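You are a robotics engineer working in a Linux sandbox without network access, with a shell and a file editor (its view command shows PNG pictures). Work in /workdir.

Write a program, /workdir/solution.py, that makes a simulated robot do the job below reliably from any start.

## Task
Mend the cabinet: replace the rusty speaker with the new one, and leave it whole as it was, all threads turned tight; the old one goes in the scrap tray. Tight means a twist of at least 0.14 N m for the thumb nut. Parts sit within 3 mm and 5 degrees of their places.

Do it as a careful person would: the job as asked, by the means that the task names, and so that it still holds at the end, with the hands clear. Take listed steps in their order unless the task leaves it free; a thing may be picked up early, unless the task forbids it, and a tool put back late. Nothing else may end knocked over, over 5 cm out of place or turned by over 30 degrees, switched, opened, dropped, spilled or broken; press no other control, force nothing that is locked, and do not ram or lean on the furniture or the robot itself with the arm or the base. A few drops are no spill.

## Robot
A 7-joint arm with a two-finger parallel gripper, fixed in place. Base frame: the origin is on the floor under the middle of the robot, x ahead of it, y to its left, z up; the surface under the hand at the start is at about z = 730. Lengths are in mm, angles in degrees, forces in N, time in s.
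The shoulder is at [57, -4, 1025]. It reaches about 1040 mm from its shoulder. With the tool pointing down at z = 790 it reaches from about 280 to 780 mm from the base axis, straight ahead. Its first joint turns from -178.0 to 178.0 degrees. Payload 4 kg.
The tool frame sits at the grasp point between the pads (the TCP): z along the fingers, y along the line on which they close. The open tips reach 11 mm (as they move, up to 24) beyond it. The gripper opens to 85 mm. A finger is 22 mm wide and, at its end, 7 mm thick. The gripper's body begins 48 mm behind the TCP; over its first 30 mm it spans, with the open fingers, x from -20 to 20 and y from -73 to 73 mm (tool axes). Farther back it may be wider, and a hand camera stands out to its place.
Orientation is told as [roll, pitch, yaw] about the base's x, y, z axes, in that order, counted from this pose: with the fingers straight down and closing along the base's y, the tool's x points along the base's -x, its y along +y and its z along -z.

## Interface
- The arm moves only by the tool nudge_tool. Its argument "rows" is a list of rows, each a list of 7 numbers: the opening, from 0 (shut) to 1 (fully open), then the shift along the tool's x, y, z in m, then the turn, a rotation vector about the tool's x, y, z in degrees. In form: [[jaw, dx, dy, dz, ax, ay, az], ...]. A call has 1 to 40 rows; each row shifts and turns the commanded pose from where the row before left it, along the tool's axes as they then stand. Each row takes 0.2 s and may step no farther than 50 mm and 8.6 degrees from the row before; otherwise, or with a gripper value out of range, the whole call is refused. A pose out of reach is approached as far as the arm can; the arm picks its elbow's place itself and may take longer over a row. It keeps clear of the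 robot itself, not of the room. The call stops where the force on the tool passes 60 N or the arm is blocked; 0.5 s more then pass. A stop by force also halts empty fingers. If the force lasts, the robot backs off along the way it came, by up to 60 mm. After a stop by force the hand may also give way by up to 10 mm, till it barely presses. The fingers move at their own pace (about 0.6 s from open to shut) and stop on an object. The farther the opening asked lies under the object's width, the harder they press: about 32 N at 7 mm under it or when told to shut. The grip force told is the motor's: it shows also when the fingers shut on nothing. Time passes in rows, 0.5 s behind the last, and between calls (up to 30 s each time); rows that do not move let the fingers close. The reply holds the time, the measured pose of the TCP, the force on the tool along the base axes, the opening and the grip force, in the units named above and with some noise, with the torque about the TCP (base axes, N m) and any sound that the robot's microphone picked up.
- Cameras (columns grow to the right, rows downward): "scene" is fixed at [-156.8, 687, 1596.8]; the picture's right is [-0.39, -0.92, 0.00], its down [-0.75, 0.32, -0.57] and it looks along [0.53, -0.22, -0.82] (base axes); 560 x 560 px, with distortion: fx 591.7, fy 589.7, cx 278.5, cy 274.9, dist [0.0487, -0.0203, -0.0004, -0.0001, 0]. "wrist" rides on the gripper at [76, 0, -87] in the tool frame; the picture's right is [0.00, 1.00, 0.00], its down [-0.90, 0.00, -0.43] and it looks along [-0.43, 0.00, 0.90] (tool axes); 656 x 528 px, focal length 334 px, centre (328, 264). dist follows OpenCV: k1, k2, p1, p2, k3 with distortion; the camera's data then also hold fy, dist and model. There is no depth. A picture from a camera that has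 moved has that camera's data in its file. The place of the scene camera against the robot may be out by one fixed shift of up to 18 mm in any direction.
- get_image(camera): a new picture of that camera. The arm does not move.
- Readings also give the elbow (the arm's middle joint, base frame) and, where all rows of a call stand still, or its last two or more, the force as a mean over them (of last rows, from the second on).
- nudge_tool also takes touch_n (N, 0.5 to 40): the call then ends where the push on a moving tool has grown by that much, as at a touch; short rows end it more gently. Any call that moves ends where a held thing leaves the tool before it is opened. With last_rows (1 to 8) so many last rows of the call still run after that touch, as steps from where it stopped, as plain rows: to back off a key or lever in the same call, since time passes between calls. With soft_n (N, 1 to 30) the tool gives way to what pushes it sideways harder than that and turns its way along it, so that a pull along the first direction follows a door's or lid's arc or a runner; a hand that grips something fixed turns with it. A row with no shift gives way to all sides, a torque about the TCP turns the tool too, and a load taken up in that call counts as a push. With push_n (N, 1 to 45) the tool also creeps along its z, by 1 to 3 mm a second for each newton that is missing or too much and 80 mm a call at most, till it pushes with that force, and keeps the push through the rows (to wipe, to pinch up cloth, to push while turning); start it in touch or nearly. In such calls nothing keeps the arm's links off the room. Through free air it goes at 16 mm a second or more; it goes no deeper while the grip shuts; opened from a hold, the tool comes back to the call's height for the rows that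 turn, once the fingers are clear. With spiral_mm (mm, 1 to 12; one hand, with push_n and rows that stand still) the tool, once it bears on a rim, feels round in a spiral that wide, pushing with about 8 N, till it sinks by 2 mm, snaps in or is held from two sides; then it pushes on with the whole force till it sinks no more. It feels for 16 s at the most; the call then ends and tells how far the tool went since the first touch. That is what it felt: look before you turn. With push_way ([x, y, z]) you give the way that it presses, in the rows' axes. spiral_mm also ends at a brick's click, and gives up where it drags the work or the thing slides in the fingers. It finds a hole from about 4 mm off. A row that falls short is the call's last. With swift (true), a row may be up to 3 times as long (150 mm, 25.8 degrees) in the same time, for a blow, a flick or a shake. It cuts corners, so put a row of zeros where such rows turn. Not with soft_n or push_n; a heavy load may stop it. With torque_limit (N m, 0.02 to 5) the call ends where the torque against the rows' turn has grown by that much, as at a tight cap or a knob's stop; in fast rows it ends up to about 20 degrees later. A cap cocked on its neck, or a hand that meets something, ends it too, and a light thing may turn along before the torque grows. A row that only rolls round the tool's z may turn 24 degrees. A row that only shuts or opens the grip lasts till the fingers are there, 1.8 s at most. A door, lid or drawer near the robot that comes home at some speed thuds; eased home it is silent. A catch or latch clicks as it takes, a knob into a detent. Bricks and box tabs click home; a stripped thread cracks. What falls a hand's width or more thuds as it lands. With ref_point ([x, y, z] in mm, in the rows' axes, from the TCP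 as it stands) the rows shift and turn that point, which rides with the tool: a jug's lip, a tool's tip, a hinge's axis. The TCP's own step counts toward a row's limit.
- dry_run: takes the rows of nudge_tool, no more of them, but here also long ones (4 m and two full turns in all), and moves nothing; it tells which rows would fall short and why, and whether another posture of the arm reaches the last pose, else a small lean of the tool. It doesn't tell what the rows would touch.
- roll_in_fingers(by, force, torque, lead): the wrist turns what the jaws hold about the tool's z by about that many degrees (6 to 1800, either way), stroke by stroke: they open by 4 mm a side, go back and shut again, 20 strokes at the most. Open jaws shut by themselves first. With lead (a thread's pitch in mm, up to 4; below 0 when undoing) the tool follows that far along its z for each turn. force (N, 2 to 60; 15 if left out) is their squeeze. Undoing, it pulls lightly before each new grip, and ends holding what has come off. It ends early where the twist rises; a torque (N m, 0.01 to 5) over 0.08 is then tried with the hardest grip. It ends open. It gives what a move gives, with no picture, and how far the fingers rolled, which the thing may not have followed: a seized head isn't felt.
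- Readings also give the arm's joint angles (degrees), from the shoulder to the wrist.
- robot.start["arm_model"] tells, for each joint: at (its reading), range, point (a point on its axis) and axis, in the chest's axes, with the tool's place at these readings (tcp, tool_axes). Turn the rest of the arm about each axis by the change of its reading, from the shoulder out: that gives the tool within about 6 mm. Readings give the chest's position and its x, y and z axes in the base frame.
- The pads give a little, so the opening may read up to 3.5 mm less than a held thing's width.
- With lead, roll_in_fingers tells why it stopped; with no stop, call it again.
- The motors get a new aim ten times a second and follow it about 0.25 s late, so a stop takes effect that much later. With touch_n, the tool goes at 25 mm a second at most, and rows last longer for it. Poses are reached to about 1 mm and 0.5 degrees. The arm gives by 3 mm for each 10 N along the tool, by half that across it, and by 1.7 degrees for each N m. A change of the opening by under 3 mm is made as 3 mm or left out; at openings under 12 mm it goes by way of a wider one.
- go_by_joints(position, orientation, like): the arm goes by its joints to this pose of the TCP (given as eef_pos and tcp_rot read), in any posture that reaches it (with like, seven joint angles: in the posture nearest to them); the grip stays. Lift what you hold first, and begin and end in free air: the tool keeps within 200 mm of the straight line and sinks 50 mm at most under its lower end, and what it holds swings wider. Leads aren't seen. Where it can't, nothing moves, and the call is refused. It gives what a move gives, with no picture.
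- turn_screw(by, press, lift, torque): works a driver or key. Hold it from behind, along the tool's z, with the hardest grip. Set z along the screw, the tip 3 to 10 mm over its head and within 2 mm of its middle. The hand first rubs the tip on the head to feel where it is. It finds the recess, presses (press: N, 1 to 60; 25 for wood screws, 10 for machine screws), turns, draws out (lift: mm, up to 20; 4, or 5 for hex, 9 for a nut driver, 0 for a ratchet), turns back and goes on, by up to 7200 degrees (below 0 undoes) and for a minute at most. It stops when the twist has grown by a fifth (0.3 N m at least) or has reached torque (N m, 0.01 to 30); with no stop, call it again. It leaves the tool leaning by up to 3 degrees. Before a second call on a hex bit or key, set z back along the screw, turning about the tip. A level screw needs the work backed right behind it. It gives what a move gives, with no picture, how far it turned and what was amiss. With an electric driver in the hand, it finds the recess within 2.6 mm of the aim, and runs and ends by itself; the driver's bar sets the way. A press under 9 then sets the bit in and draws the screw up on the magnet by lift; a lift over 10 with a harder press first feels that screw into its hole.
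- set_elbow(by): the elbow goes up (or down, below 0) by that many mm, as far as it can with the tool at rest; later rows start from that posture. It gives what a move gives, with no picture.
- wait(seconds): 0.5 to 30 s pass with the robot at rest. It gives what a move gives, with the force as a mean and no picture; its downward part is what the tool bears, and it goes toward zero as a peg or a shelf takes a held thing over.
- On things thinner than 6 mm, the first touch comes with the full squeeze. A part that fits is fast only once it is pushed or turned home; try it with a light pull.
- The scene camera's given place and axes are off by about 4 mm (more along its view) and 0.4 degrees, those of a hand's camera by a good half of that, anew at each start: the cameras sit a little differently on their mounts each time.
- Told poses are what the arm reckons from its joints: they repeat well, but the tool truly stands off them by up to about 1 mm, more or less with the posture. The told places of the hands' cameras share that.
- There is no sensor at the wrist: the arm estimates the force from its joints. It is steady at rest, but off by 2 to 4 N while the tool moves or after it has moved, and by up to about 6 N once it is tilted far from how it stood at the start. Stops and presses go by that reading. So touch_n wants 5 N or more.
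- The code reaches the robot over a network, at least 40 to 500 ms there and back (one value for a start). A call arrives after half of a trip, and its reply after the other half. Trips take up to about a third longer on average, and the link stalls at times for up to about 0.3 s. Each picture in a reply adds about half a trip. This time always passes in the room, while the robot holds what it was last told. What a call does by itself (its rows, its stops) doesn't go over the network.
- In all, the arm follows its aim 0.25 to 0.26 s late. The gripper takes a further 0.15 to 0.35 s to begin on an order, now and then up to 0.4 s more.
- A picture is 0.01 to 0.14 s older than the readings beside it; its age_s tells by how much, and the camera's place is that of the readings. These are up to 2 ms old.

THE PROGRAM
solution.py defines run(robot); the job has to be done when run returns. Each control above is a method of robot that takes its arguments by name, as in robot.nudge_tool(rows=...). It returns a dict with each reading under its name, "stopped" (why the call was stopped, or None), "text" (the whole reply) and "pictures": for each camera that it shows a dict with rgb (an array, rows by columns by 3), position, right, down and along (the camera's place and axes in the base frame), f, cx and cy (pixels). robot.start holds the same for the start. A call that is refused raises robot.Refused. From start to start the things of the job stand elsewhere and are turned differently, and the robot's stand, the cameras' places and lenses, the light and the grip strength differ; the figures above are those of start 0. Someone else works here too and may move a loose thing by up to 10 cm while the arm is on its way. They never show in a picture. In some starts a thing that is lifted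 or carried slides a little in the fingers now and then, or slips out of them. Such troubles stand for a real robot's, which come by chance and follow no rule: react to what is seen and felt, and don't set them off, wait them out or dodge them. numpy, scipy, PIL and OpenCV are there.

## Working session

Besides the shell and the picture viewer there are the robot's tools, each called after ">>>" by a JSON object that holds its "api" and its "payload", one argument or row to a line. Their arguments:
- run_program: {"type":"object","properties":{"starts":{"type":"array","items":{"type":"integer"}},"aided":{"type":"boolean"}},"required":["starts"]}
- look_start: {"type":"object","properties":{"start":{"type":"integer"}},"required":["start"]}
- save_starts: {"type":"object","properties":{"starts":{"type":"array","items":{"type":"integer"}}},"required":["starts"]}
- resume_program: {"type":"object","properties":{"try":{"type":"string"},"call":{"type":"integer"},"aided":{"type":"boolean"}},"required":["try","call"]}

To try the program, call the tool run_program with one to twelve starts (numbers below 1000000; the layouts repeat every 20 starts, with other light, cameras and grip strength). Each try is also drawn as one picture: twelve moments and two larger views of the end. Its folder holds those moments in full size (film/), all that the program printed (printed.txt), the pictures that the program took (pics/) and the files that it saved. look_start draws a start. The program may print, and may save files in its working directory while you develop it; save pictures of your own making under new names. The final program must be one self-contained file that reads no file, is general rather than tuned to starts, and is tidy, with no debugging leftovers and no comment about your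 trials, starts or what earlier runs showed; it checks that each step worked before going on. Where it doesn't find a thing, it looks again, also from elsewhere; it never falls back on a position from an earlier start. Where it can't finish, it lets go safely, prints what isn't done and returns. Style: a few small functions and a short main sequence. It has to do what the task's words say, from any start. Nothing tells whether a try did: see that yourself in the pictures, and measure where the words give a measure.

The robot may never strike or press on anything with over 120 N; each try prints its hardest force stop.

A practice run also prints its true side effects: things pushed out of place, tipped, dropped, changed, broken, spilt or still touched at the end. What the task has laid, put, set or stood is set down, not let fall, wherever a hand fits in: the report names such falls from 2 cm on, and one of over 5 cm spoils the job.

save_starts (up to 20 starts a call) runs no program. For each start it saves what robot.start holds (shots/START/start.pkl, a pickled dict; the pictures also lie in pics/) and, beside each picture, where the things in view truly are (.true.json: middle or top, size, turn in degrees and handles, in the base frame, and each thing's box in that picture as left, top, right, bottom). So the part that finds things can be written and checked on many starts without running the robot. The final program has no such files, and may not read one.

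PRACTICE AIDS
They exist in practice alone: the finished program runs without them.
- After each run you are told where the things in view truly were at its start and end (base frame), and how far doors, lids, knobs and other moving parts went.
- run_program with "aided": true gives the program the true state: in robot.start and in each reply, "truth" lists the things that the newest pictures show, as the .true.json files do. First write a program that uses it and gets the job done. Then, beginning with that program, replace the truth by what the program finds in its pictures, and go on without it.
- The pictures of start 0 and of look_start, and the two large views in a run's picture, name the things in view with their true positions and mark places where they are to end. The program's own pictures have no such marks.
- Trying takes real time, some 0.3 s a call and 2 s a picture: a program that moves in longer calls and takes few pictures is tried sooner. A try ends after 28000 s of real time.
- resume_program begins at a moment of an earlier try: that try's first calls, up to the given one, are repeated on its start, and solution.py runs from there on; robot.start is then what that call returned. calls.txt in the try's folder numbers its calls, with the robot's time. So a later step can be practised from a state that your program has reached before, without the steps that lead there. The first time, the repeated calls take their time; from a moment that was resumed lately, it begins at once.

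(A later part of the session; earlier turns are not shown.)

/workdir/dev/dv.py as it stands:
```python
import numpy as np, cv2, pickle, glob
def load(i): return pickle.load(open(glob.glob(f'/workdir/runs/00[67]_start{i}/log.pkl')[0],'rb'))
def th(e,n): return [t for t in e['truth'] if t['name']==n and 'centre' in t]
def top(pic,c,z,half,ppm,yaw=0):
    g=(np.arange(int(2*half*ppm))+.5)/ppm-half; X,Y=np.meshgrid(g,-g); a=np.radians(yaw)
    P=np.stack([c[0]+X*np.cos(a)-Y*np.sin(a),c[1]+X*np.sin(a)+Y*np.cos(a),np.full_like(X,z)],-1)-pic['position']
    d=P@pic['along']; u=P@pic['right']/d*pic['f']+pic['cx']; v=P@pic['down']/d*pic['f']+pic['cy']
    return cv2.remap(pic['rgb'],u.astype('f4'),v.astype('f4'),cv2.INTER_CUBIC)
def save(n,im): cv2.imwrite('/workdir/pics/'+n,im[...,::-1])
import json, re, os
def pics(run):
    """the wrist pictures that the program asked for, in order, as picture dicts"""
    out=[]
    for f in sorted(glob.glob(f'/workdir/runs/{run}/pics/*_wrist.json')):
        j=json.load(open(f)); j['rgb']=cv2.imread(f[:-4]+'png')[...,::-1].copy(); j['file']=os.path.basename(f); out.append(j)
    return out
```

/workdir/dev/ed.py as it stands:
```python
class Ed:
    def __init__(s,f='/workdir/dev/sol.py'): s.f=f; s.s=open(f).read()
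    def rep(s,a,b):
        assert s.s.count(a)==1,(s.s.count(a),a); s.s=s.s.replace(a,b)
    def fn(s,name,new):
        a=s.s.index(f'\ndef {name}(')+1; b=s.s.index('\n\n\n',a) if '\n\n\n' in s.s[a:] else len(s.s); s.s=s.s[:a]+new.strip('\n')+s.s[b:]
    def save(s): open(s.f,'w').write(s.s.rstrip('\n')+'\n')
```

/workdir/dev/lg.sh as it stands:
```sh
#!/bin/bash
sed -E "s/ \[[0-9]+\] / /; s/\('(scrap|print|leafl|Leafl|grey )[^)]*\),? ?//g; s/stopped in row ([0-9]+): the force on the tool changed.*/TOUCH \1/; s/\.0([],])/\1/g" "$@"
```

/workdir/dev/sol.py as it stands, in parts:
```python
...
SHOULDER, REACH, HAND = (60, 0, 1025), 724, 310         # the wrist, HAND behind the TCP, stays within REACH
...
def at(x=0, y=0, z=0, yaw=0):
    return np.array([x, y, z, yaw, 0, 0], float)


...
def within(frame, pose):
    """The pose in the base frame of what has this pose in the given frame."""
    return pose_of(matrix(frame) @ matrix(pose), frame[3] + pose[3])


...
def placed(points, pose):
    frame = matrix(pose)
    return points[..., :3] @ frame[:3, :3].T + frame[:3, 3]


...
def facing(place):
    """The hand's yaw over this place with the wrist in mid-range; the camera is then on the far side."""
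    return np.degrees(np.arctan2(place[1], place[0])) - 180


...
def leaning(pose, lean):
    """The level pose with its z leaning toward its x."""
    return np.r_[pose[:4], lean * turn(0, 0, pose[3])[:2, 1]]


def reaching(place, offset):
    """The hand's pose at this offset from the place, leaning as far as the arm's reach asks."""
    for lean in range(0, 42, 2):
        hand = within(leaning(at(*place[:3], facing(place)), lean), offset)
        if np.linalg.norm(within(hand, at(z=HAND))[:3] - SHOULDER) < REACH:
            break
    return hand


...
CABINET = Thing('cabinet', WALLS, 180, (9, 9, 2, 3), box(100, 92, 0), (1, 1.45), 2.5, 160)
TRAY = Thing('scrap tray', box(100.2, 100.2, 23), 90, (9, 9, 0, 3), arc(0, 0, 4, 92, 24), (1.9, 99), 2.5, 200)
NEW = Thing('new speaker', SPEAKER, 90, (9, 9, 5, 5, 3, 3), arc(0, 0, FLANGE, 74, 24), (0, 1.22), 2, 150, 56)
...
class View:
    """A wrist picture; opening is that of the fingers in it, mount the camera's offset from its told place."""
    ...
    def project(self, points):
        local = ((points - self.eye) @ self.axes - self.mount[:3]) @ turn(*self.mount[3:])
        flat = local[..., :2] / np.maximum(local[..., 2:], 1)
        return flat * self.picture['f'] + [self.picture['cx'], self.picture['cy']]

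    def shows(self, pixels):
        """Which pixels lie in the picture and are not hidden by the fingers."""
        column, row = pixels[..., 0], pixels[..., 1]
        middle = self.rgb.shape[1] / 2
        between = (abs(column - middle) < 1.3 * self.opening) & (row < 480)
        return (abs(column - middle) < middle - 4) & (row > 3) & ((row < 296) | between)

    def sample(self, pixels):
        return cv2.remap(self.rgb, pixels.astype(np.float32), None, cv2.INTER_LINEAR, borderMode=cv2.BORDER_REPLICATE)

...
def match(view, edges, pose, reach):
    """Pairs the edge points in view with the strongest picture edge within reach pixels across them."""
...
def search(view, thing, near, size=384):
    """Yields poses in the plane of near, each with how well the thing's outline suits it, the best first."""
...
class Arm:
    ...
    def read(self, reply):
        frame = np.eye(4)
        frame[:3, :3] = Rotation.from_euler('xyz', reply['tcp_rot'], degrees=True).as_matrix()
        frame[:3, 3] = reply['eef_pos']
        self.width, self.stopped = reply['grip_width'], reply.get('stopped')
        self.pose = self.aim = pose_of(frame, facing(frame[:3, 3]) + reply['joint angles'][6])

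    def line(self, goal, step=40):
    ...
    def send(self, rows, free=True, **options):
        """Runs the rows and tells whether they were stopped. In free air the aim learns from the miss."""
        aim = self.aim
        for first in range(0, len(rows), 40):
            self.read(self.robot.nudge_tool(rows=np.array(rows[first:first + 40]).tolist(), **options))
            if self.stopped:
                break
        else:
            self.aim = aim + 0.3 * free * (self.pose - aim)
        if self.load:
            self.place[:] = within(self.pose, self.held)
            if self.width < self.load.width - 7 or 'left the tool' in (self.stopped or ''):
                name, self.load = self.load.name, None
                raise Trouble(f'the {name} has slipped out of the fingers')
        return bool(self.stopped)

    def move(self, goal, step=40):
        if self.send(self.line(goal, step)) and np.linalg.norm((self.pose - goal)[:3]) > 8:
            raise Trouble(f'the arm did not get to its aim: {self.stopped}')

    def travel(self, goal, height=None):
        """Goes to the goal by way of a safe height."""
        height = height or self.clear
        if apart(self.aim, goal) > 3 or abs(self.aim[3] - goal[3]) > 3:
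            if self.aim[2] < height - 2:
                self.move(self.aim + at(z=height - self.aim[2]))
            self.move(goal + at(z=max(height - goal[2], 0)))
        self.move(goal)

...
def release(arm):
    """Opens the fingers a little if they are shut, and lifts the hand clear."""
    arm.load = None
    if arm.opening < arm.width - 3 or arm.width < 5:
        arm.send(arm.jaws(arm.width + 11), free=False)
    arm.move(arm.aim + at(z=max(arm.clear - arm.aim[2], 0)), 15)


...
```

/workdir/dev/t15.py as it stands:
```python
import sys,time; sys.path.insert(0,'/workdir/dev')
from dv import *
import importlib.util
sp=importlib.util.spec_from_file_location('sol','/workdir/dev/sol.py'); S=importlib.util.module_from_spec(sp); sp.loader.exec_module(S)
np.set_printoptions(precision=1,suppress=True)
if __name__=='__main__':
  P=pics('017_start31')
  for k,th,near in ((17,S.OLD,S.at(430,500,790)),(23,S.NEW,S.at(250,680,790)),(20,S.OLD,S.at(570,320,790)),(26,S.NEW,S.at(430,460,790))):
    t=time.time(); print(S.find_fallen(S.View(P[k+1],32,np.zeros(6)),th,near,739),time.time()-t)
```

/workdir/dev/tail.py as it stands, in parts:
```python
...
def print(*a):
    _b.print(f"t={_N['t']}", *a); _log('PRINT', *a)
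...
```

>>> {"api": "run_program", "payload": {
  "starts": [2,3,8,34,35,36,37,39],
  "aided": true
}}

```text
start 2: the program ran to its end; ended at 1372 s after 706 calls; force stops 0; side effects: none; picture: runs/021_start2/film.png
truly, at the start (base frame, mm): new speaker middle [245.0, 598.0, 768.0], turned 178.0 degrees; thumb nut middle [363.0, 378.0, 768.0], turned -45.0 degrees; thumb nut middle [448.0, 462.0, 768.0], turned -45.0 degrees; thumb nut middle [448.0, 293.0, 768.0], turned -45.0 degrees; thumb nut middle [533.0, 378.0, 768.0], turned -45.0 degrees; rusty speaker middle [448.0, 378.0, 784.0], turned -45.0 degrees; scrap tray top [626.0, 192.0, 743.0], turned 135.0 degrees; grey job board middle [420.0, 349.0, 734.0], turned -45.0 degrees; speaker cabinet front middle [448.0, 378.0, 759.0], turned -45.0 degrees
truly, at the end (base frame, mm): new speaker middle [245.0, 598.0, 768.0], turned 178.0 degrees; thumb nut middle [364.0, 377.0, 768.0], turned -45.0 degrees; thumb nut middle [449.0, 462.0, 768.0], turned -45.0 degrees; thumb nut middle [449.0, 293.0, 768.0], turned -45.0 degrees; thumb nut middle [543.0, 340.0, 764.0], turned -139.0 degrees; rusty speaker middle [449.0, 378.0, 784.0], turned -45.0 degrees; scrap tray top [627.0, 192.0, 743.0], turned 135.0 degrees; speaker cabinet front middle [449.0, 378.0, 759.0], turned -45.0 degrees; grey job board middle [420.0, 349.0, 734.0], turned -45.0 degrees; scrap tray middle [627.0, 192.0, 751.0], turned -45.0 degrees; leaflet middle [686.0, 597.0, 863.0], turned -50.0 degrees
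t=400.5 ok 1
t=512.0 ok 5
t=761.1 ok 2
t=1013.8 ok 6
t=1369.2 ok 0

start 3: the program ran to its end; ended at 916 s after 462 calls; force stops 0; side effects: none; picture: runs/021_start3/film.png
truly, at the start (base frame, mm): new speaker middle [197.0, 619.0, 768.0], turned -125.0 degrees; thumb nut middle [363.0, 519.0, 768.0], turned -45.0 degrees; thumb nut middle [448.0, 604.0, 768.0], turned -45.0 degrees; thumb nut middle [448.0, 434.0, 768.0], turned -45.0 degrees; thumb nut middle [533.0, 519.0, 768.0], turned -45.0 degrees; rusty speaker middle [448.0, 519.0, 784.0], turned -45.0 degrees; scrap tray top [626.0, 334.0, 743.0], turned 135.0 degrees
truly, at the end (base frame, mm): new speaker middle [198.0, 619.0, 768.0], turned -125.0 degrees; thumb nut middle [364.0, 519.0, 768.0], turned -45.0 degrees; thumb nut middle [449.0, 604.0, 768.0], turned -45.0 degrees; thumb nut middle [449.0, 434.0, 768.0], turned -45.0 degrees; thumb nut middle [525.0, 517.0, 769.0], turned 16.0 degrees; rusty speaker middle [449.0, 519.0, 784.0], turned -45.0 degrees; scrap tray top [627.0, 334.0, 743.0], turned 135.0 degrees; speaker cabinet front middle [449.0, 519.0, 759.0], turned -45.0 degrees; grey job board middle [420.0, 491.0, 734.0], turned -45.0 degrees; leaflet middle [681.0, 670.0, 863.0], turned -40.0 degrees; scrap tray middle [627.0, 334.0, 751.0], turned -45.0 degrees
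t=565.8 Trying again: the thumb nut has slipped out of the fingers.
t=891.3 ok 0
t=913.9 FAILED 6 the thumb nut has slipped out of the fingers

start 8: the program ran to its end; ended at 1538 s after 879 calls; force stops 0; side effects: none; picture: runs/021_start8/film.png
truly, at the start (base frame, mm): new speaker middle [228.0, 552.0, 768.0], turned 28.0 degrees; thumb nut middle [399.0, 413.0, 768.0], turned -45.0 degrees; thumb nut middle [484.0, 498.0, 768.0], turned -45.0 degrees; thumb nut middle [484.0, 328.0, 768.0], turned -45.0 degrees; thumb nut middle [569.0, 413.0, 768.0], turned -45.0 degrees; rusty speaker middle [484.0, 413.0, 784.0], turned -45.0 degrees; scrap tray top [662.0, 228.0, 743.0], turned 135.0 degrees; scrap tray middle [662.0, 228.0, 751.0], turned -45.0 degrees
truly, at the end (base frame, mm): new speaker middle [228.0, 552.0, 768.0], turned 28.0 degrees; thumb nut middle [399.0, 413.0, 768.0], turned -45.0 degrees; thumb nut middle [483.0, 498.0, 768.0], turned -45.0 degrees; thumb nut middle [483.0, 328.0, 768.0], turned -45.0 degrees; thumb nut middle [576.0, 374.0, 764.0], turned -36.0 degrees; rusty speaker middle [483.0, 413.0, 784.0], turned -45.0 degrees; scrap tray top [662.0, 227.0, 743.0], turned 135.0 degrees; speaker cabinet front middle [483.0, 413.0, 759.0], turned -45.0 degrees; grey job board middle [455.0, 384.0, 734.0], turned -45.0 degrees; scrap tray middle [662.0, 227.0, 751.0], turned -45.0 degrees; leaflet middle [652.0, 656.0, 863.0], turned -56.0 degrees
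t=332.7 ok 5
t=687.2 ok 6
t=947.6 Trying again: the thumb nut has slipped out of the fingers.
t=1089.5 ok 0
t=1535.9 ok 4

start 34: the program ran to its end; ended at 1355 s after 732 calls; force stops 0; side effects: none; picture: runs/021_start34/film.png
truly, at the start (base frame, mm): new speaker middle [273.0, 544.0, 768.0], turned -147.0 degrees; thumb nut middle [434.0, 448.0, 768.0], turned -45.0 degrees; thumb nut middle [519.0, 533.0, 768.0], turned -45.0 degrees; thumb nut middle [519.0, 363.0, 768.0], turned -45.0 degrees; thumb nut middle [604.0, 448.0, 768.0], turned -45.0 degrees; rusty speaker middle [519.0, 448.0, 784.0], turned -45.0 degrees; scrap tray top [697.0, 263.0, 743.0], turned 135.0 degrees; scrap tray middle [697.0, 263.0, 751.0], turned -45.0 degrees; grey job board middle [491.0, 420.0, 734.0], turned -45.0 degrees; speaker cabinet front middle [519.0, 448.0, 759.0], turned -45.0 degrees
truly, at the end (base frame, mm): new speaker middle [273.0, 544.0, 768.0], turned -147.0 degrees; thumb nut middle [427.0, 486.0, 764.0], turned -86.0 degrees; thumb nut middle [519.0, 533.0, 768.0], turned -45.0 degrees; thumb nut middle [519.0, 363.0, 768.0], turned -45.0 degrees; rusty speaker middle [519.0, 448.0, 784.0], turned -45.0 degrees; scrap tray top [697.0, 263.0, 743.0], turned 135.0 degrees; grey job board middle [491.0, 420.0, 734.0], turned -45.0 degrees; speaker cabinet front middle [519.0, 448.0, 759.0], turned -45.0 degrees; scrap tray middle [697.0, 263.0, 751.0], turned -45.0 degrees; leaflet middle [757.0, 592.0, 863.0], turned -47.0 degrees
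t=553.2 ok 0
t=792.6 ok 2
t=1165.3 ok 4
t=1352.7 ok 1

start 35: the program ran to its end; ended at 1524 s after 870 calls; force stops 0; side effects: none; picture: runs/021_start35/film.png
truly, at the start (base frame, mm): new speaker middle [252.0, 672.0, 768.0], turned -55.0 degrees; thumb nut middle [363.0, 448.0, 768.0], turned -45.0 degrees; thumb nut middle [448.0, 533.0, 768.0], turned -45.0 degrees; thumb nut middle [448.0, 363.0, 768.0], turned -45.0 degrees; thumb nut middle [533.0, 448.0, 768.0], turned -45.0 degrees; rusty speaker middle [448.0, 448.0, 784.0], turned -45.0 degrees; scrap tray top [626.0, 263.0, 743.0], turned 135.0 degrees; speaker cabinet front middle [448.0, 448.0, 759.0], turned -45.0 degrees; grey job board middle [420.0, 420.0, 734.0], turned -45.0 degrees; scrap tray middle [626.0, 263.0, 751.0], turned -45.0 degrees
truly, at the end (base frame, mm): new speaker middle [252.0, 672.0, 768.0], turned -55.0 degrees; thumb nut middle [363.0, 448.0, 768.0], turned -45.0 degrees; thumb nut middle [410.0, 540.0, 764.0], turned 127.0 degrees; thumb nut middle [448.0, 363.0, 768.0], turned -45.0 degrees; thumb nut middle [533.0, 448.0, 768.0], turned -45.0 degrees; rusty speaker middle [448.0, 448.0, 784.0], turned -45.0 degrees; scrap tray top [627.0, 263.0, 743.0], turned 135.0 degrees; speaker cabinet front middle [448.0, 448.0, 759.0], turned -45.0 degrees; grey job board middle [420.0, 420.0, 734.0], turned -45.0 degrees; leaflet middle [711.0, 620.0, 863.0], turned -45.0 degrees; scrap tray middle [627.0, 263.0, 751.0], turned -45.0 degrees
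t=268.9 ok 5
t=396.8 Trying again: the thumb nut has slipped out of the fingers.
t=665.2 ok 3
t=947.0 ok 2
t=1013.3 Trying again: the thumb nut has slipped out of the fingers.
t=1522.1 ok 0

start 36: the program ran to its end; ended at 1399 s after 770 calls; force stops 0; side effects: none; picture: runs/021_start36/film.png
truly, at the start (base frame, mm): new speaker middle [240.0, 511.0, 768.0], turned 144.0 degrees; thumb nut middle [363.0, 378.0, 768.0], turned -45.0 degrees; thumb nut middle [448.0, 462.0, 768.0], turned -45.0 degrees; thumb nut middle [448.0, 293.0, 768.0], turned -45.0 degrees; thumb nut middle [533.0, 378.0, 768.0], turned -45.0 degrees; rusty speaker middle [448.0, 378.0, 784.0], turned -45.0 degrees; scrap tray top [626.0, 192.0, 743.0], turned 135.0 degrees; grey job board middle [420.0, 349.0, 734.0], turned -45.0 degrees; speaker cabinet front middle [448.0, 378.0, 759.0], turned -45.0 degrees
truly, at the end (base frame, mm): new speaker middle [240.0, 510.0, 768.0], turned 144.0 degrees; thumb nut middle [363.0, 377.0, 768.0], turned -45.0 degrees; thumb nut middle [448.0, 462.0, 768.0], turned -45.0 degrees; thumb nut middle [448.0, 293.0, 768.0], turned -45.0 degrees; thumb nut middle [540.0, 340.0, 764.0], turned -17.0 degrees; rusty speaker middle [448.0, 377.0, 784.0], turned -45.0 degrees; scrap tray top [626.0, 192.0, 743.0], turned 135.0 degrees; speaker cabinet front middle [448.0, 377.0, 759.0], turned -45.0 degrees; grey job board middle [420.0, 349.0, 734.0], turned -45.0 degrees; scrap tray middle [626.0, 192.0, 751.0], turned -45.0 degrees; leaflet middle [586.0, 623.0, 863.0], turned -52.0 degrees
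t=512.5 ok 1
t=761.8 ok 0
t=1008.3 ok 6
t=1396.8 ok 4

start 37: the program ran to its end; ended at 1310 s after 731 calls; force stops 0; side effects: none; picture: runs/021_start37/film.png
truly, at the start (base frame, mm): new speaker middle [235.0, 742.0, 768.0], turned -121.0 degrees; thumb nut middle [363.0, 519.0, 768.0], turned -45.0 degrees; thumb nut middle [448.0, 604.0, 768.0], turned -45.0 degrees; thumb nut middle [448.0, 434.0, 768.0], turned -45.0 degrees; thumb nut middle [533.0, 519.0, 768.0], turned -45.0 degrees; rusty speaker middle [448.0, 519.0, 784.0], turned -45.0 degrees; scrap tray top [626.0, 334.0, 743.0], turned 135.0 degrees; grey job board middle [420.0, 491.0, 734.0], turned -45.0 degrees; speaker cabinet front middle [448.0, 519.0, 759.0], turned -45.0 degrees; scrap tray middle [626.0, 334.0, 751.0], turned -45.0 degrees
truly, at the end (base frame, mm): new speaker middle [235.0, 743.0, 768.0], turned -121.0 degrees; thumb nut middle [364.0, 519.0, 768.0], turned -45.0 degrees; thumb nut middle [413.0, 612.0, 764.0], turned 143.0 degrees; thumb nut middle [449.0, 434.0, 768.0], turned -45.0 degrees; thumb nut middle [533.0, 519.0, 768.0], turned -40.0 degrees; rusty speaker middle [449.0, 519.0, 784.0], turned -45.0 degrees; speaker cabinet front middle [449.0, 519.0, 759.0], turned -45.0 degrees; grey job board middle [420.0, 491.0, 734.0], turned -45.0 degrees; leaflet middle [715.0, 704.0, 863.0], turned -38.0 degrees; scrap tray middle [627.0, 334.0, 751.0], turned -45.0 degrees
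t=491.2 ok 3
t=582.3 ok 5
t=666.2 ok 6
t=1029.4 ok 4
t=1308.5 ok 0

start 39: the program ran to its end; ended at 1243 s after 604 calls; force stops 0; side effects: none; picture: runs/021_start39/film.png
truly, at the start (base frame, mm): new speaker middle [150.0, 475.0, 768.0], turned 94.0 degrees; thumb nut middle [328.0, 342.0, 768.0], turned -45.0 degrees; thumb nut middle [413.0, 427.0, 768.0], turned -45.0 degrees; thumb nut middle [413.0, 257.0, 768.0], turned -45.0 degrees; thumb nut middle [498.0, 342.0, 768.0], turned -45.0 degrees; rusty speaker middle [413.0, 342.0, 784.0], turned -45.0 degrees; scrap tray top [591.0, 157.0, 743.0], turned 135.0 degrees; grey job board middle [385.0, 314.0, 734.0], turned -45.0 degrees; speaker cabinet front middle [413.0, 342.0, 759.0], turned -45.0 degrees
truly, at the end (base frame, mm): new speaker middle [150.0, 475.0, 768.0], turned 94.0 degrees; thumb nut middle [328.0, 342.0, 768.0], turned -45.0 degrees; thumb nut middle [375.0, 435.0, 764.0], turned 96.0 degrees; thumb nut middle [413.0, 257.0, 768.0], turned -45.0 degrees; thumb nut middle [497.0, 342.0, 768.0], turned -45.0 degrees; rusty speaker middle [413.0, 342.0, 784.0], turned -45.0 degrees; scrap tray top [591.0, 157.0, 743.0], turned 135.0 degrees; speaker cabinet front middle [413.0, 342.0, 759.0], turned -45.0 degrees; grey job board middle [384.0, 314.0, 734.0], turned -45.0 degrees; leaflet middle [537.0, 617.0, 863.0], turned -52.0 degrees; scrap tray middle [591.0, 157.0, 751.0], turned -45.0 degrees
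t=461.5 ok 5
t=579.7 ok 6
t=619.1 ok 7
t=1027.3 ok 0
t=1239.9 ok 1
```

```bash
cd /workdir; for s in 3 8 35; do dev/lg.sh runs/021_start$s/dbg.txt | grep -B1 "PRINT.*slipped" | grep -v "PRINT\|^--" | sed -E 's/ r=\[[^]]*\]//; s/ j=\[[^]]*\]//; s/_run.parked_nut.retrieve.//' | cut -c1-170; done; python3 - <<'E'
import re
L=open('/workdir/runs/021_start37/dbg.txt').read().split('\n')
for i,l in enumerate(L):
    if re.search(r"\('thumb', \[53\d.0, 5[12]\d.0, 768.0\], -4[0-4]",l):
        print(i,l[:80]); 
        for m in L[i-32:i]:
            if 'travel' not in m and 'PIC' not in m: print(re.sub(r' j=\[[^]]*\]','',m).replace('_run/parked_nut/retrieve/','')[:170])
        break
for s in (2,3,8,34,35,36,37,39):
    out=''
    for l in open(f'/workdir/runs/021_start{s}/dbg.txt'):
        if l.startswith('DROP'): out+=' D'+l.split()[1]+':'
        if '/rake n=1 ' in l: out+='r'
        if re.search(r'/tumble/take/lift',l): out+='t'
        if re.search(r'/shift_nut/take/lift',l): out+='s'
        if 'Trying' in l: out+='!'
    print(s,out)
E
```

```text
#276 t=565.8 shift_nut/set_down/carry/travel n=28 p=[628.6, 332.1, 816.6] F=[-0.5, 0.6, 0.2] Mz=-0.07 w=0.0 g=34.1 stopped in row 1: the held thing left the tool; the com
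#460 t=913.9 _run/carry/travel n=1 p=[536.7, 506.3, 803.9] F=[-0.1, -1.4, 0.6] Mz=-0.21 w=0.0 g=31.7 stopped in row 1: the held thing left the tool; the commanded pose is
#538 t=947.6 tumble/take/lift n=7 p=[654.5, 212.1, 789.5] F=[-0.4, -0.9, 0.5] Mz=-0.19 w=0.0 g=25.8 stopped in row 7: the held thing left the tool; the commanded pose is 
#217 t=396.8 tumble/take/lift n=7 p=[625.7, 258.4, 790.3] F=[1.5, -1.3, 2.3] Mz=-0.2 w=0.0 g=22.8 stopped in row 7: the held thing left the tool; the commanded pose is no
#589 t=1013.3 shift_nut/set_down/carry/travel n=2 p=[438.9, 547.4, 851.4] F=[0.2, 1, 0.7] Mz=-0.29 w=0.0 g=24.6 stopped in row 2: the held thing left the tool; the comman
156 #137 PIC19 _run/parked_nut/retrieve/locate/look [('new s', [235.0, 743.0, 768.0]
   body [476.83 598.77 765.99] [0.01 1.   0.07] 0.49011321120312773 1.2s
   fit nut_pose 48 [477.68 598.55 756.56   0.     0.     0.  ] d [ 0.85 -0.22 -2.04  0.    0.    0.  ] share 0.25 
   grasp [476.83 598.77 755.26  89.71   0.     0.  ] 0.07084154282992051 [ 479.9   601.33  782.33 -140.29    0.      0.  ] room 2.2628941424641766
#113 [640] t=248.7 shift_nut/take n=1 p=[453.1, 599.6, 850.4] r=[1.8, -1.0, -8.5] F=[-0.8, 0.9, 0.8] Mz=-0.06 w=34.3 g=0.0
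#116 [660] t=257.7 shift_nut/take/lower n=8 p=[477.2, 602.4, 782.5] r=[0.1, 0.6, -126.8] F=[-0.5, 0.5, 2.5] Mz=-0.01 w=34.3 g=0.0
#117 [667] t=258.6 shift_nut/take/lower n=1 p=[477.2, 602.3, 782.5] r=[0.0, 0.6, -130.6] F=[0.1, 2.6, 1.3] Mz=0.03 w=34.6 g=0.8
#118 [675] t=259.5 shift_nut/take/settle n=1 p=[477.4, 601.9, 782.4] r=[0.0, 0.1, -133.4] F=[-2.4, 2.6, 2.7] Mz=0.03 w=34.6 g=0.4
#119 [684] t=260.3 shift_nut/take/settle n=1 p=[478.8, 601.7, 782.5] r=[-0.1, 0.2, -135.6] F=[-1.1, 3.4, 1.0] Mz=0.03 w=34.3 g=0.1
#120 [691] t=261.1 shift_nut/take/settle n=1 p=[479.0, 600.6, 782.3] r=[0.0, 0.1, -137.0] F=[0.1, 0.4, 2.1] Mz=-0.01 w=34.6 g=0.3
#121 [699] t=261.9 shift_nut/take/settle n=1 p=[479.1, 600.3, 782.2] r=[0.1, 0.1, -138.1] F=[-1.6, 0.0, 1.3] Mz=0.02 w=34.6 g=0.4
#122 [706] t=262.7 shift_nut/take/settle n=1 p=[479.3, 600.3, 782.2] r=[0.3, 0.1, -138.6] F=[-0.6, 0.9, 2.9] Mz=0.11 w=34.6 g=0.4
#123 [714] t=263.6 shift_nut/take/settle n=1 p=[479.4, 600.5, 782.1] r=[0.3, 0.2, -139.1] F=[-0.4, -0.2, 3.0] Mz=0.02 w=34.6 g=0.7
#124 [722] t=264.4 shift_nut/take/settle n=1 p=[479.9, 600.3, 782.3] r=[0.1, 0.1, -139.7] F=[-0.1, 0.7, 2.8] Mz=-0.11 w=34.6 g=0.2
#125 [729] t=265.2 shift_nut/take/settle n=1 p=[479.9, 600.3, 782.3] r=[0.1, 0.1, -139.7] F=[0.0, 0.6, 2.6] Mz=-0.07 w=34.6 g=0.5
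#126 [741] t=266.5 shift_nut/take n=1 p=[480.2, 600.2, 783.0] r=[-0.1, 0.2, -139.8] F=[1.2, 1.9, 4.8] Mz=0.06 w=25.1 g=32.6
#127 [752] t=269.3 shift_nut/take/lift n=7 p=[478.4, 601.0, 799.3] r=[-0.1, 0.4, -139.7] F=[-1.9, 1.2, -1.2] Mz=0.17 w=25.1 g=32.6
#131 [786] t=279.2 shift_nut/set_down/lower n=9 p=[622.7, 333.0, 772.6] r=[-0.1, -0.1, 64.8] F=[0.1, 1.6, -0.7] Mz=0.03 w=19.1 g=33.4
#132 [793] t=281.2 shift_nut/set_down/lower n=15 p=[622.9, 333.1, 770.1] r=[-0.1, -0.1, 64.8] F=[-0.9, 0.6, 1.3] Mz=0.06 w=19.1 g=32.8 stopped in row 7: the force on the 
#133 [797] t=282.4 shift_nut/set_down/release n=1 p=[623.0, 333.1, 770.1] r=[-0.1, -0.1, 64.8] F=[-0.6, 0.9, 1.1] Mz=0.05 w=30.4 g=0.0
#134 [800] t=285.0 shift_nut/set_down/release n=6 p=[623.2, 333.5, 848.2] r=[-0.1, 0.0, 64.8] F=[0.9, 3.4, 1.0] Mz=0.07 w=30.4 g=0.0
2  D1:rrs D5:s D2:sts D6:sts D0:rrsts
3  D0:ststs!tsts
8  D5:ss D6:sttts D0:stst!ts D4:rrststs
34  D0:ststs D2:sts D4:ststs D1:rrs
35  D5:s D3:st!tsts D2:ssts D0:s!ststtsts
36  D1:rrsts D0:sts D6:sts D4:rrssts
37  D3:ssts D5:s D6:s D4:ststs D0:rsts
39  D5:sts D6:s D7: D0:ststs D1:rrs
```

```bash
cd /workdir; dev/lg.sh runs/021_start37/dbg.txt | grep "^#11[45] \|^#12[89] \|^#130 " | sed 's/_run.parked_nut.retrieve.//' | cut -c1-330; cat runs/017_*/dbg.txt runs/020_*/dbg.txt | grep "^#" | grep -v PIC | sed -E 's/.*j=\[[^]]*\]//; s/[0-9.]+/N/g' | cut -c1-140 | sort | uniq -c | sort -rn | head -12; python3 - <<'E'
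import re,glob,numpy as np
for f in sorted(glob.glob('/workdir/runs/017_*/dbg.txt')+glob.glob('/workdir/runs/020_*/dbg.txt')):
    J=[];S=[];n=0
    for l in open(f):
        m=re.search(r' j=\[([^\]]*)\]',l)
        if m: J.append([int(x) for x in m.group(1).split(',')])
        if 'settle' in l: n+=1
        else:
            if n: S.append(n)
            n=0
    J=np.array(J); print(f[-19:-8],'min',J.min(0),'max',J.max(0),'settle8',sum(s>=8 for s in S),'/',len(S))
E
```

```text
#114 t=253.7 shift_nut/take/travel n=19 p=[473.1, 598.7, 848.1] r=[0.4, 0.8, -112.6] F=[1.3, 2.1, -0.2] Mz=0.09 w=34.3 g=0.0 j=[55, 79, 1, 1, -1, 99, 12] out of reach, approached as far as the arm can: row 16 (row 16: joint 4 at its end (1 is at the shoulder); short by 3.0 mm and 7.0 degrees)
#115 t=254.8 shift_nut/take/travel n=2 p=[475.1, 600, 811.2] r=[0.2, 0.5, -120.8] F=[1.6, -0.7, -0.4] Mz=0.05 w=34.3 g=0.0 j=[55, 79, 2, 9, -1, 92, 4]
#128 t=270.1 shift_nut/set_down/carry/travel n=1 p=[478.7, 600.7, 799.5] r=[-0.3, 0.3, -139.8] F=[-1.3, 2.2, -1.3] Mz=0.12 w=25.1 g=33.4 j=[55, 83, 15, 1, -15, 96, -14] out of reach, approached as far as the arm can: row 1 (row 1: joint 4 at its end (1 is at the shoulder); short by 17.0 mm and 0.0 degrees)
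#129 t=275.2 shift_nut/set_down/carry/travel n=22 p=[623.7, 332.1, 804.6] r=[0, -0.1, 64.6] F=[-1.2, 1.1, 0.3] Mz=0.1 w=19.1 g=33.1 j=[45, 63, 39, 54, -36, 73, -128]
#130 t=276.1 shift_nut/set_down/carry/travel n=1 p=[623.6, 333.4, 808.4] r=[-0.1, -0.1, 64.8] F=[-1, 2.2, -0.9] Mz=0.11 w=19.1 g=33.2 j=[45, 63, 39, 54, -36, 73, -128]
   6442 
    148  stopped in row N: the force on the tool changed by as much as was asked; the commanded pose now lies on the row's line, as far along as the
     32  fingers rolled: N strokes: N stopped: the twist at the wrist rose to the torque asked for
      1  stopped in row N: the held thing left the tool; the commanded pose is now the measured one
017_start20 min [  10   34  -67   42  -62   41 -122] max [ 99  72  69 100  64  97 120] settle8 3 / 19
017_start21 min [   5   33  -76   45  -68   41 -122] max [ 97  71  78 100  71  96 122] settle8 2 / 19
017_start24 min [   1   40  -70   32  -66   46 -126] max [ 81  73  73  91  66  98 135] settle8 2 / 21
017_start26 min [   1   38  -71   33  -61   46 -136] max [ 80  74  68  91  67  97 127] settle8 4 / 21
017_start27 min [   5   33  -76   44  -63   41 -121] max [ 94  71  69 100  70  96 124] settle8 4 / 21
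017_start30 min [   0   37  -74   30  -61   47 -128] max [ 80  73  71  91  69  98 135] settle8 4 / 19
017_start31 min [  17   40  -66   21  -61   47 -146] max [ 93  74  69  90  62  98 128] settle8 4 / 21
017_start38 min [   8   38  -65   22  -62   54 -137] max [ 75  77  68  79  62 100 135] settle8 3 / 23
020_start22 min [   2   33  -66   47  -63   41 -119] max [ 88  70  70  99  63  95 112] settle8 4 / 11
020_start23 min [  21   39  -64   20  -61   54 -142] max [ 88  78  68  79  61 101 135] settle8 1 / 11
020_start25 min [  16   38  -66   23  -62   54 -138] max [ 85  76  68  78  62 100 132] settle8 2 / 11
020_start28 min [   6   37  -68   42  -63   48 -127] max [ 83  72  70  88  63  98 120] settle8 1 / 11
020_start29 min [   0   33  -65   48  -64   41 -121] max [ 88  70  70  99  62  94 112] settle8 1 / 11
020_start32 min [   2   38  -65   40  -62   48 -126] max [ 79  72  68  90  61  97 121] settle8 2 / 10
020_start33 min [  -7   30  -68   45  -62   44 -124] max [ 77  72  69 100  64  95 116] settle8 5 / 12
020_start39 min [  -2   25  -75   47  -61   35 -134] max [ 90  68  67 109  70  95 106] settle8 1 / 10
```

```bash
cd /workdir/dev; python3 - <<'E'
from ed import *
e=Ed()
e.fn('reaching','''def in_reach(hand):
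    return np.linalg.norm(within(hand, at(z=HAND))[:3] - SHOULDER) < REACH


def reaching(place, offset):
    """The hand's pose at this offset from the place, leaning as far as the arm's reach asks."""
    hands = [within(leaning(at(*place[:3], facing(place)), lean), offset) for lean in range(0, 42, 2)]
    return next(filter(in_reach, hands), hands[-1])


def raised(hand, height):
    """The hand's pose at this height at least, leaning if it would else be out of reach."""
    hand = hand + at(z=max(height - hand[2], 0))
    return hand if in_reach(hand) else reaching(hand, at(yaw=hand[3] - facing(hand)))
''')
e.rep("""                self.move(self.aim + at(z=height - self.aim[2]))
            self.move(goal + at(z=max(height - goal[2], 0)))
""","""                self.move(raised(self.aim, height))
            self.move(raised(goal, height))
""")
e.rep("arm.move(arm.aim + at(z=max(arm.clear - arm.aim[2], 0)), 15)","arm.move(arm.aim + at(z=max(arm.clear - arm.aim[2], 0)), 15)")
e.rep("self.width, self.stopped = reply['grip_width'], reply.get('stopped')\n","self.width, self.stopped = reply['grip_width'], reply.get('stopped')\n        self.short = 'out of reach' in reply.get('text', '')\n")
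e.rep("self.aim = aim + 0.3 * free * (self.pose - aim)","self.aim = aim + max(0.3 * free, self.short) * (self.pose - aim)")
e.save()
E
grep -n "raised" sol.py | cut -c1-110
cat > t18.py <<'E'
from t15 import *
import collections
TH={t.name:t for t in (S.CABINET,S.TRAY,S.NEW,S.OLD,S.NUT)}
R=collections.defaultdict(list)
for run in sorted(glob.glob('/workdir/runs/01[37]_*')+glob.glob('/workdir/runs/02[01]_*')):
    L=open(run+'/dbg.txt').read().split('\n'); F=sorted(glob.glob(run+'/pics/*_wrist.json'))
    for l in L:
        if ' PIC' in l: k=int(re.search(r'PIC(\d+)',l).group(1))
        m=re.match(r'   find (.*?) \[([^\]]*)\]',l)
        if m and k<len(F):
            j=json.load(open(F[k])); j['rgb']=cv2.imread(F[k][:-4]+'png')[...,::-1].copy()
            v=S.View(j,30,np.zeros(6)); t=TH[m.group(1)]; p=np.array(m.group(2).split(),float)
            px=v.project(S.placed(t.patch,p)); c=v.sample(px[None])[0][v.shows(px)]+1
            if len(c)>3: R[t.name].append((np.median(c[:,0]/c[:,1]),run[-7:]))
for n,v in R.items():
    v.sort(); print(n,TH[n].redness,len(v),[f'{a:.2f} {b}' for a,b in v[:2]+v[len(v)//2:len(v)//2+1]+v[-2:]])
E
python3 t18.py
```

```text
103:def raised(hand, height):
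280:    """The pose of a speaker that may lie on other things, and so be raised and tilted; or None."""
417:                self.move(raised(self.aim, height))
418:            self.move(raised(goal, height))
727:            raised, share = fit([view], NUT.edges, seat, (0, 0, 3))
728:            nut, _ = fit([view], NUT.edges, at(*seat[:2], raised[2] if raised[2] > seat[2] + 1 else seat[2
730:                return at(*nut[:2], seat[2], facing(seat)), raised[2] - seat[2]
762:    seat, raised = over_nut(arm, cabinet, corner)
767:        if raised + count * ADVANCE > THREAD - 0.7 and comes_free(arm):
789:        seat, raised, arm.load = at(*loose.pop(corner)[:2], cabinet[2] + FLANGE), THREAD, None
791:        seat, raised = over_nut(arm, cabinet, corner)
793:    for _ in range(int(min(raised, THREAD) / ADVANCE)):
802:    seat, raised = over_nut(arm, cabinet, corner)
803:    grip_round(arm, seat + at(z=np.clip(raised, 0, THREAD)))
cabinet (1, 1.45) 222 ['1.11 start26', '1.12 start26', '1.19 start36', '1.29 _start3', '1.29 _start3']
thumb nut (0, 1.9) 241 ['1.00 start39', '1.04 _start2', '1.24 start25', '1.34 _start3', '1.34 _start3']
scrap tray (1.9, 99) 97 ['1.81 start33', '1.87 start33', '2.07 start31', '2.53 _start3', '2.54 _start2']
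rusty speaker (1.22, 1.9) 88 ['1.36 start26', '1.40 start39', '1.47 start39', '1.55 start27', '1.56 start21']
new speaker (0, 1.22) 125 ['0.96 start26', '0.97 start26', '1.00 start25', '1.05 start33', '1.05 start33']
```

```bash
cd /workdir/dev; python3 - <<'E'
from ed import *
e=Ed()
e.rep("def raised(hand, height):","def aloft(hand, height):")
e.rep("self.move(raised(self.aim, height))","self.move(aloft(self.aim, height))")
e.rep("self.move(raised(goal, height))","self.move(aloft(goal, height))")
e.rep("(1.9, 99), 2.5, 200)","(1.6, 99), 2.5, 200)")
e.save()
E
python3 - <<'E'
import re,glob,numpy as np,collections
R=collections.defaultdict(list); RA=[]; LO=collections.defaultdict(list)
for f in sorted(glob.glob('/workdir/runs/017_*/dbg.txt')+glob.glob('/workdir/runs/020_*/dbg.txt')):
    z=None; prev=''; L=open(f).read().split('\n')
    for i,l in enumerate(L):
        m=re.search(r' t=\S+ (\S+) n=(\d+) p=\[[^,]*, [^,]*, ([^\]]*)\].* F=\[[^,]*, [^,]*, ([^\]]*)\]',l)
        if m:
            if m.group(1).endswith('comes_free') and m.group(2)=='2': R[m.group(1).split('/')[0]].append(round(float(m.group(3))-z,1))
            z=float(m.group(3))
        if 'fit over_nut 48' in l and 'fit check_cabinet' in L[i-1]:
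            LO[L[i-2].split()[2].split('/')[0]+('2' if 'release' in L[i-6]+L[i-7]+L[i-5] and 'tighten/release' in L[i-6]+L[i-7]+L[i-5] else '')].append(float(re.findall(r'd \[([^\]]*)\]',l)[0].split()[2]))
for k,v in R.items(): print(k,sorted(collections.Counter(v).items()))
for k,v in LO.items(): print(k,len(v),np.percentile(v,[0,10,50,90,100]).round(2))
E
```

```text
remove_nut [(-0.1, 1), (0.0, 84), (0.1, 15), (1.5, 2), (1.8, 2), (1.9, 1), (2.1, 2), (2.2, 2), (2.3, 1), (2.4, 1), (2.5, 4), (2.7, 4), (2.8, 8), (2.9, 1), (3.0, 2), (3.1, 6), (3.2, 6), (3.3, 5), (3.4, 3), (3.5, 2), (3.6, 3), (3.7, 4), (3.8, 4), (4.4, 1)]
refit_nut [(0.0, 32)]
remove_nut 64 [-0.32  0.21  0.45  1.09  1.49]
tighten 32 [-1.08 -0.9  -0.14  0.81  1.09]
tighten2 32 [-2.1  -0.97 -0.16  0.45  0.81]
```

```bash
cd /workdir/dev; python3 - <<'E'
import re,glob,numpy as np,collections
for f in sorted(glob.glob('/workdir/runs/017_*/dbg.txt')+glob.glob('/workdir/runs/020_*/dbg.txt')):
    L=open(f).read().split('\n'); V=lambda l:np.array(re.findall(r'\[([^\]]*)\]',l)[0].split(),float)
    new=old=tray=cab=None; lows=[]
    for i,l in enumerate(L):
        if l.startswith('STEP refit'): break
        if l.startswith('   find new') and '[' in l: new=V(l)
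        if l.startswith('   find rusty') and '[' in l: old=V(l)
        if l.startswith('   find scrap') and '[' in l: tray=V(l)
        if l.startswith('   fit check_cab'): cab=V(l)
    sh=[float(l.split('share')[1]) for l in L if l.startswith('   fit check_cab')]
    print(f[-19:-8],f'cabz {cab[2]:.1f} new dxy {np.hypot(*(new-cab)[:2]):.1f} dz {new[2]-cab[2]:.1f} tilt {np.hypot(*new[4:]):.1f} | old dxy {np.hypot(*(old-tray)[:2]):.1f} dz {old[2]-tray[2]:.1f} | min check {min(sh):.2f}')
E
```

```text
017_start20 cabz 755.0 new dxy 0.9 dz -0.0 tilt 0.1 | old dxy 1.3 dz 4.1 | min check 0.51
017_start21 cabz 755.9 new dxy 0.8 dz 0.2 tilt 0.1 | old dxy 0.7 dz 4.2 | min check 0.45
017_start24 cabz 754.7 new dxy 0.3 dz 0.1 tilt 0.1 | old dxy 0.4 dz 4.1 | min check 0.48
017_start26 cabz 754.9 new dxy 0.0 dz 0.2 tilt 0.1 | old dxy 1.2 dz 3.9 | min check 0.48
017_start27 cabz 754.2 new dxy 0.8 dz 0.2 tilt 0.1 | old dxy 0.6 dz 3.8 | min check 0.42
017_start30 cabz 755.1 new dxy 0.6 dz -0.3 tilt 0.1 | old dxy 1.3 dz 3.8 | min check 0.47
017_start31 cabz 754.3 new dxy 0.8 dz 0.3 tilt 0.1 | old dxy 0.9 dz 3.7 | min check 0.42
017_start38 cabz 754.0 new dxy 0.8 dz 0.3 tilt 0.1 | old dxy 1.3 dz 3.6 | min check 0.47
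020_start22 cabz 755.2 new dxy 0.9 dz 0.4 tilt 0.2 | old dxy 0.5 dz 4.1 | min check 0.59
020_start23 cabz 754.5 new dxy 0.6 dz 0.1 tilt 0.1 | old dxy 0.4 dz 3.8 | min check 0.56
020_start25 cabz 754.9 new dxy 0.7 dz 0.3 tilt 0.1 | old dxy 1.3 dz 3.8 | min check 0.60
020_start28 cabz 754.8 new dxy 1.0 dz 0.5 tilt 0.1 | old dxy 0.9 dz 4.2 | min check 0.58
020_start29 cabz 755.2 new dxy 0.9 dz -0.0 tilt 0.1 | old dxy 4.4 dz 3.7 | min check 0.56
020_start32 cabz 755.1 new dxy 0.8 dz 0.1 tilt 0.1 | old dxy 1.5 dz 4.1 | min check 0.63
020_start33 cabz 754.8 new dxy 0.3 dz 0.3 tilt 0.1 | old dxy 0.8 dz 4.0 | min check 0.61
020_start39 cabz 755.5 new dxy 0.8 dz -0.0 tilt 0.2 | old dxy 3.9 dz 4.2 | min check 0.63
```

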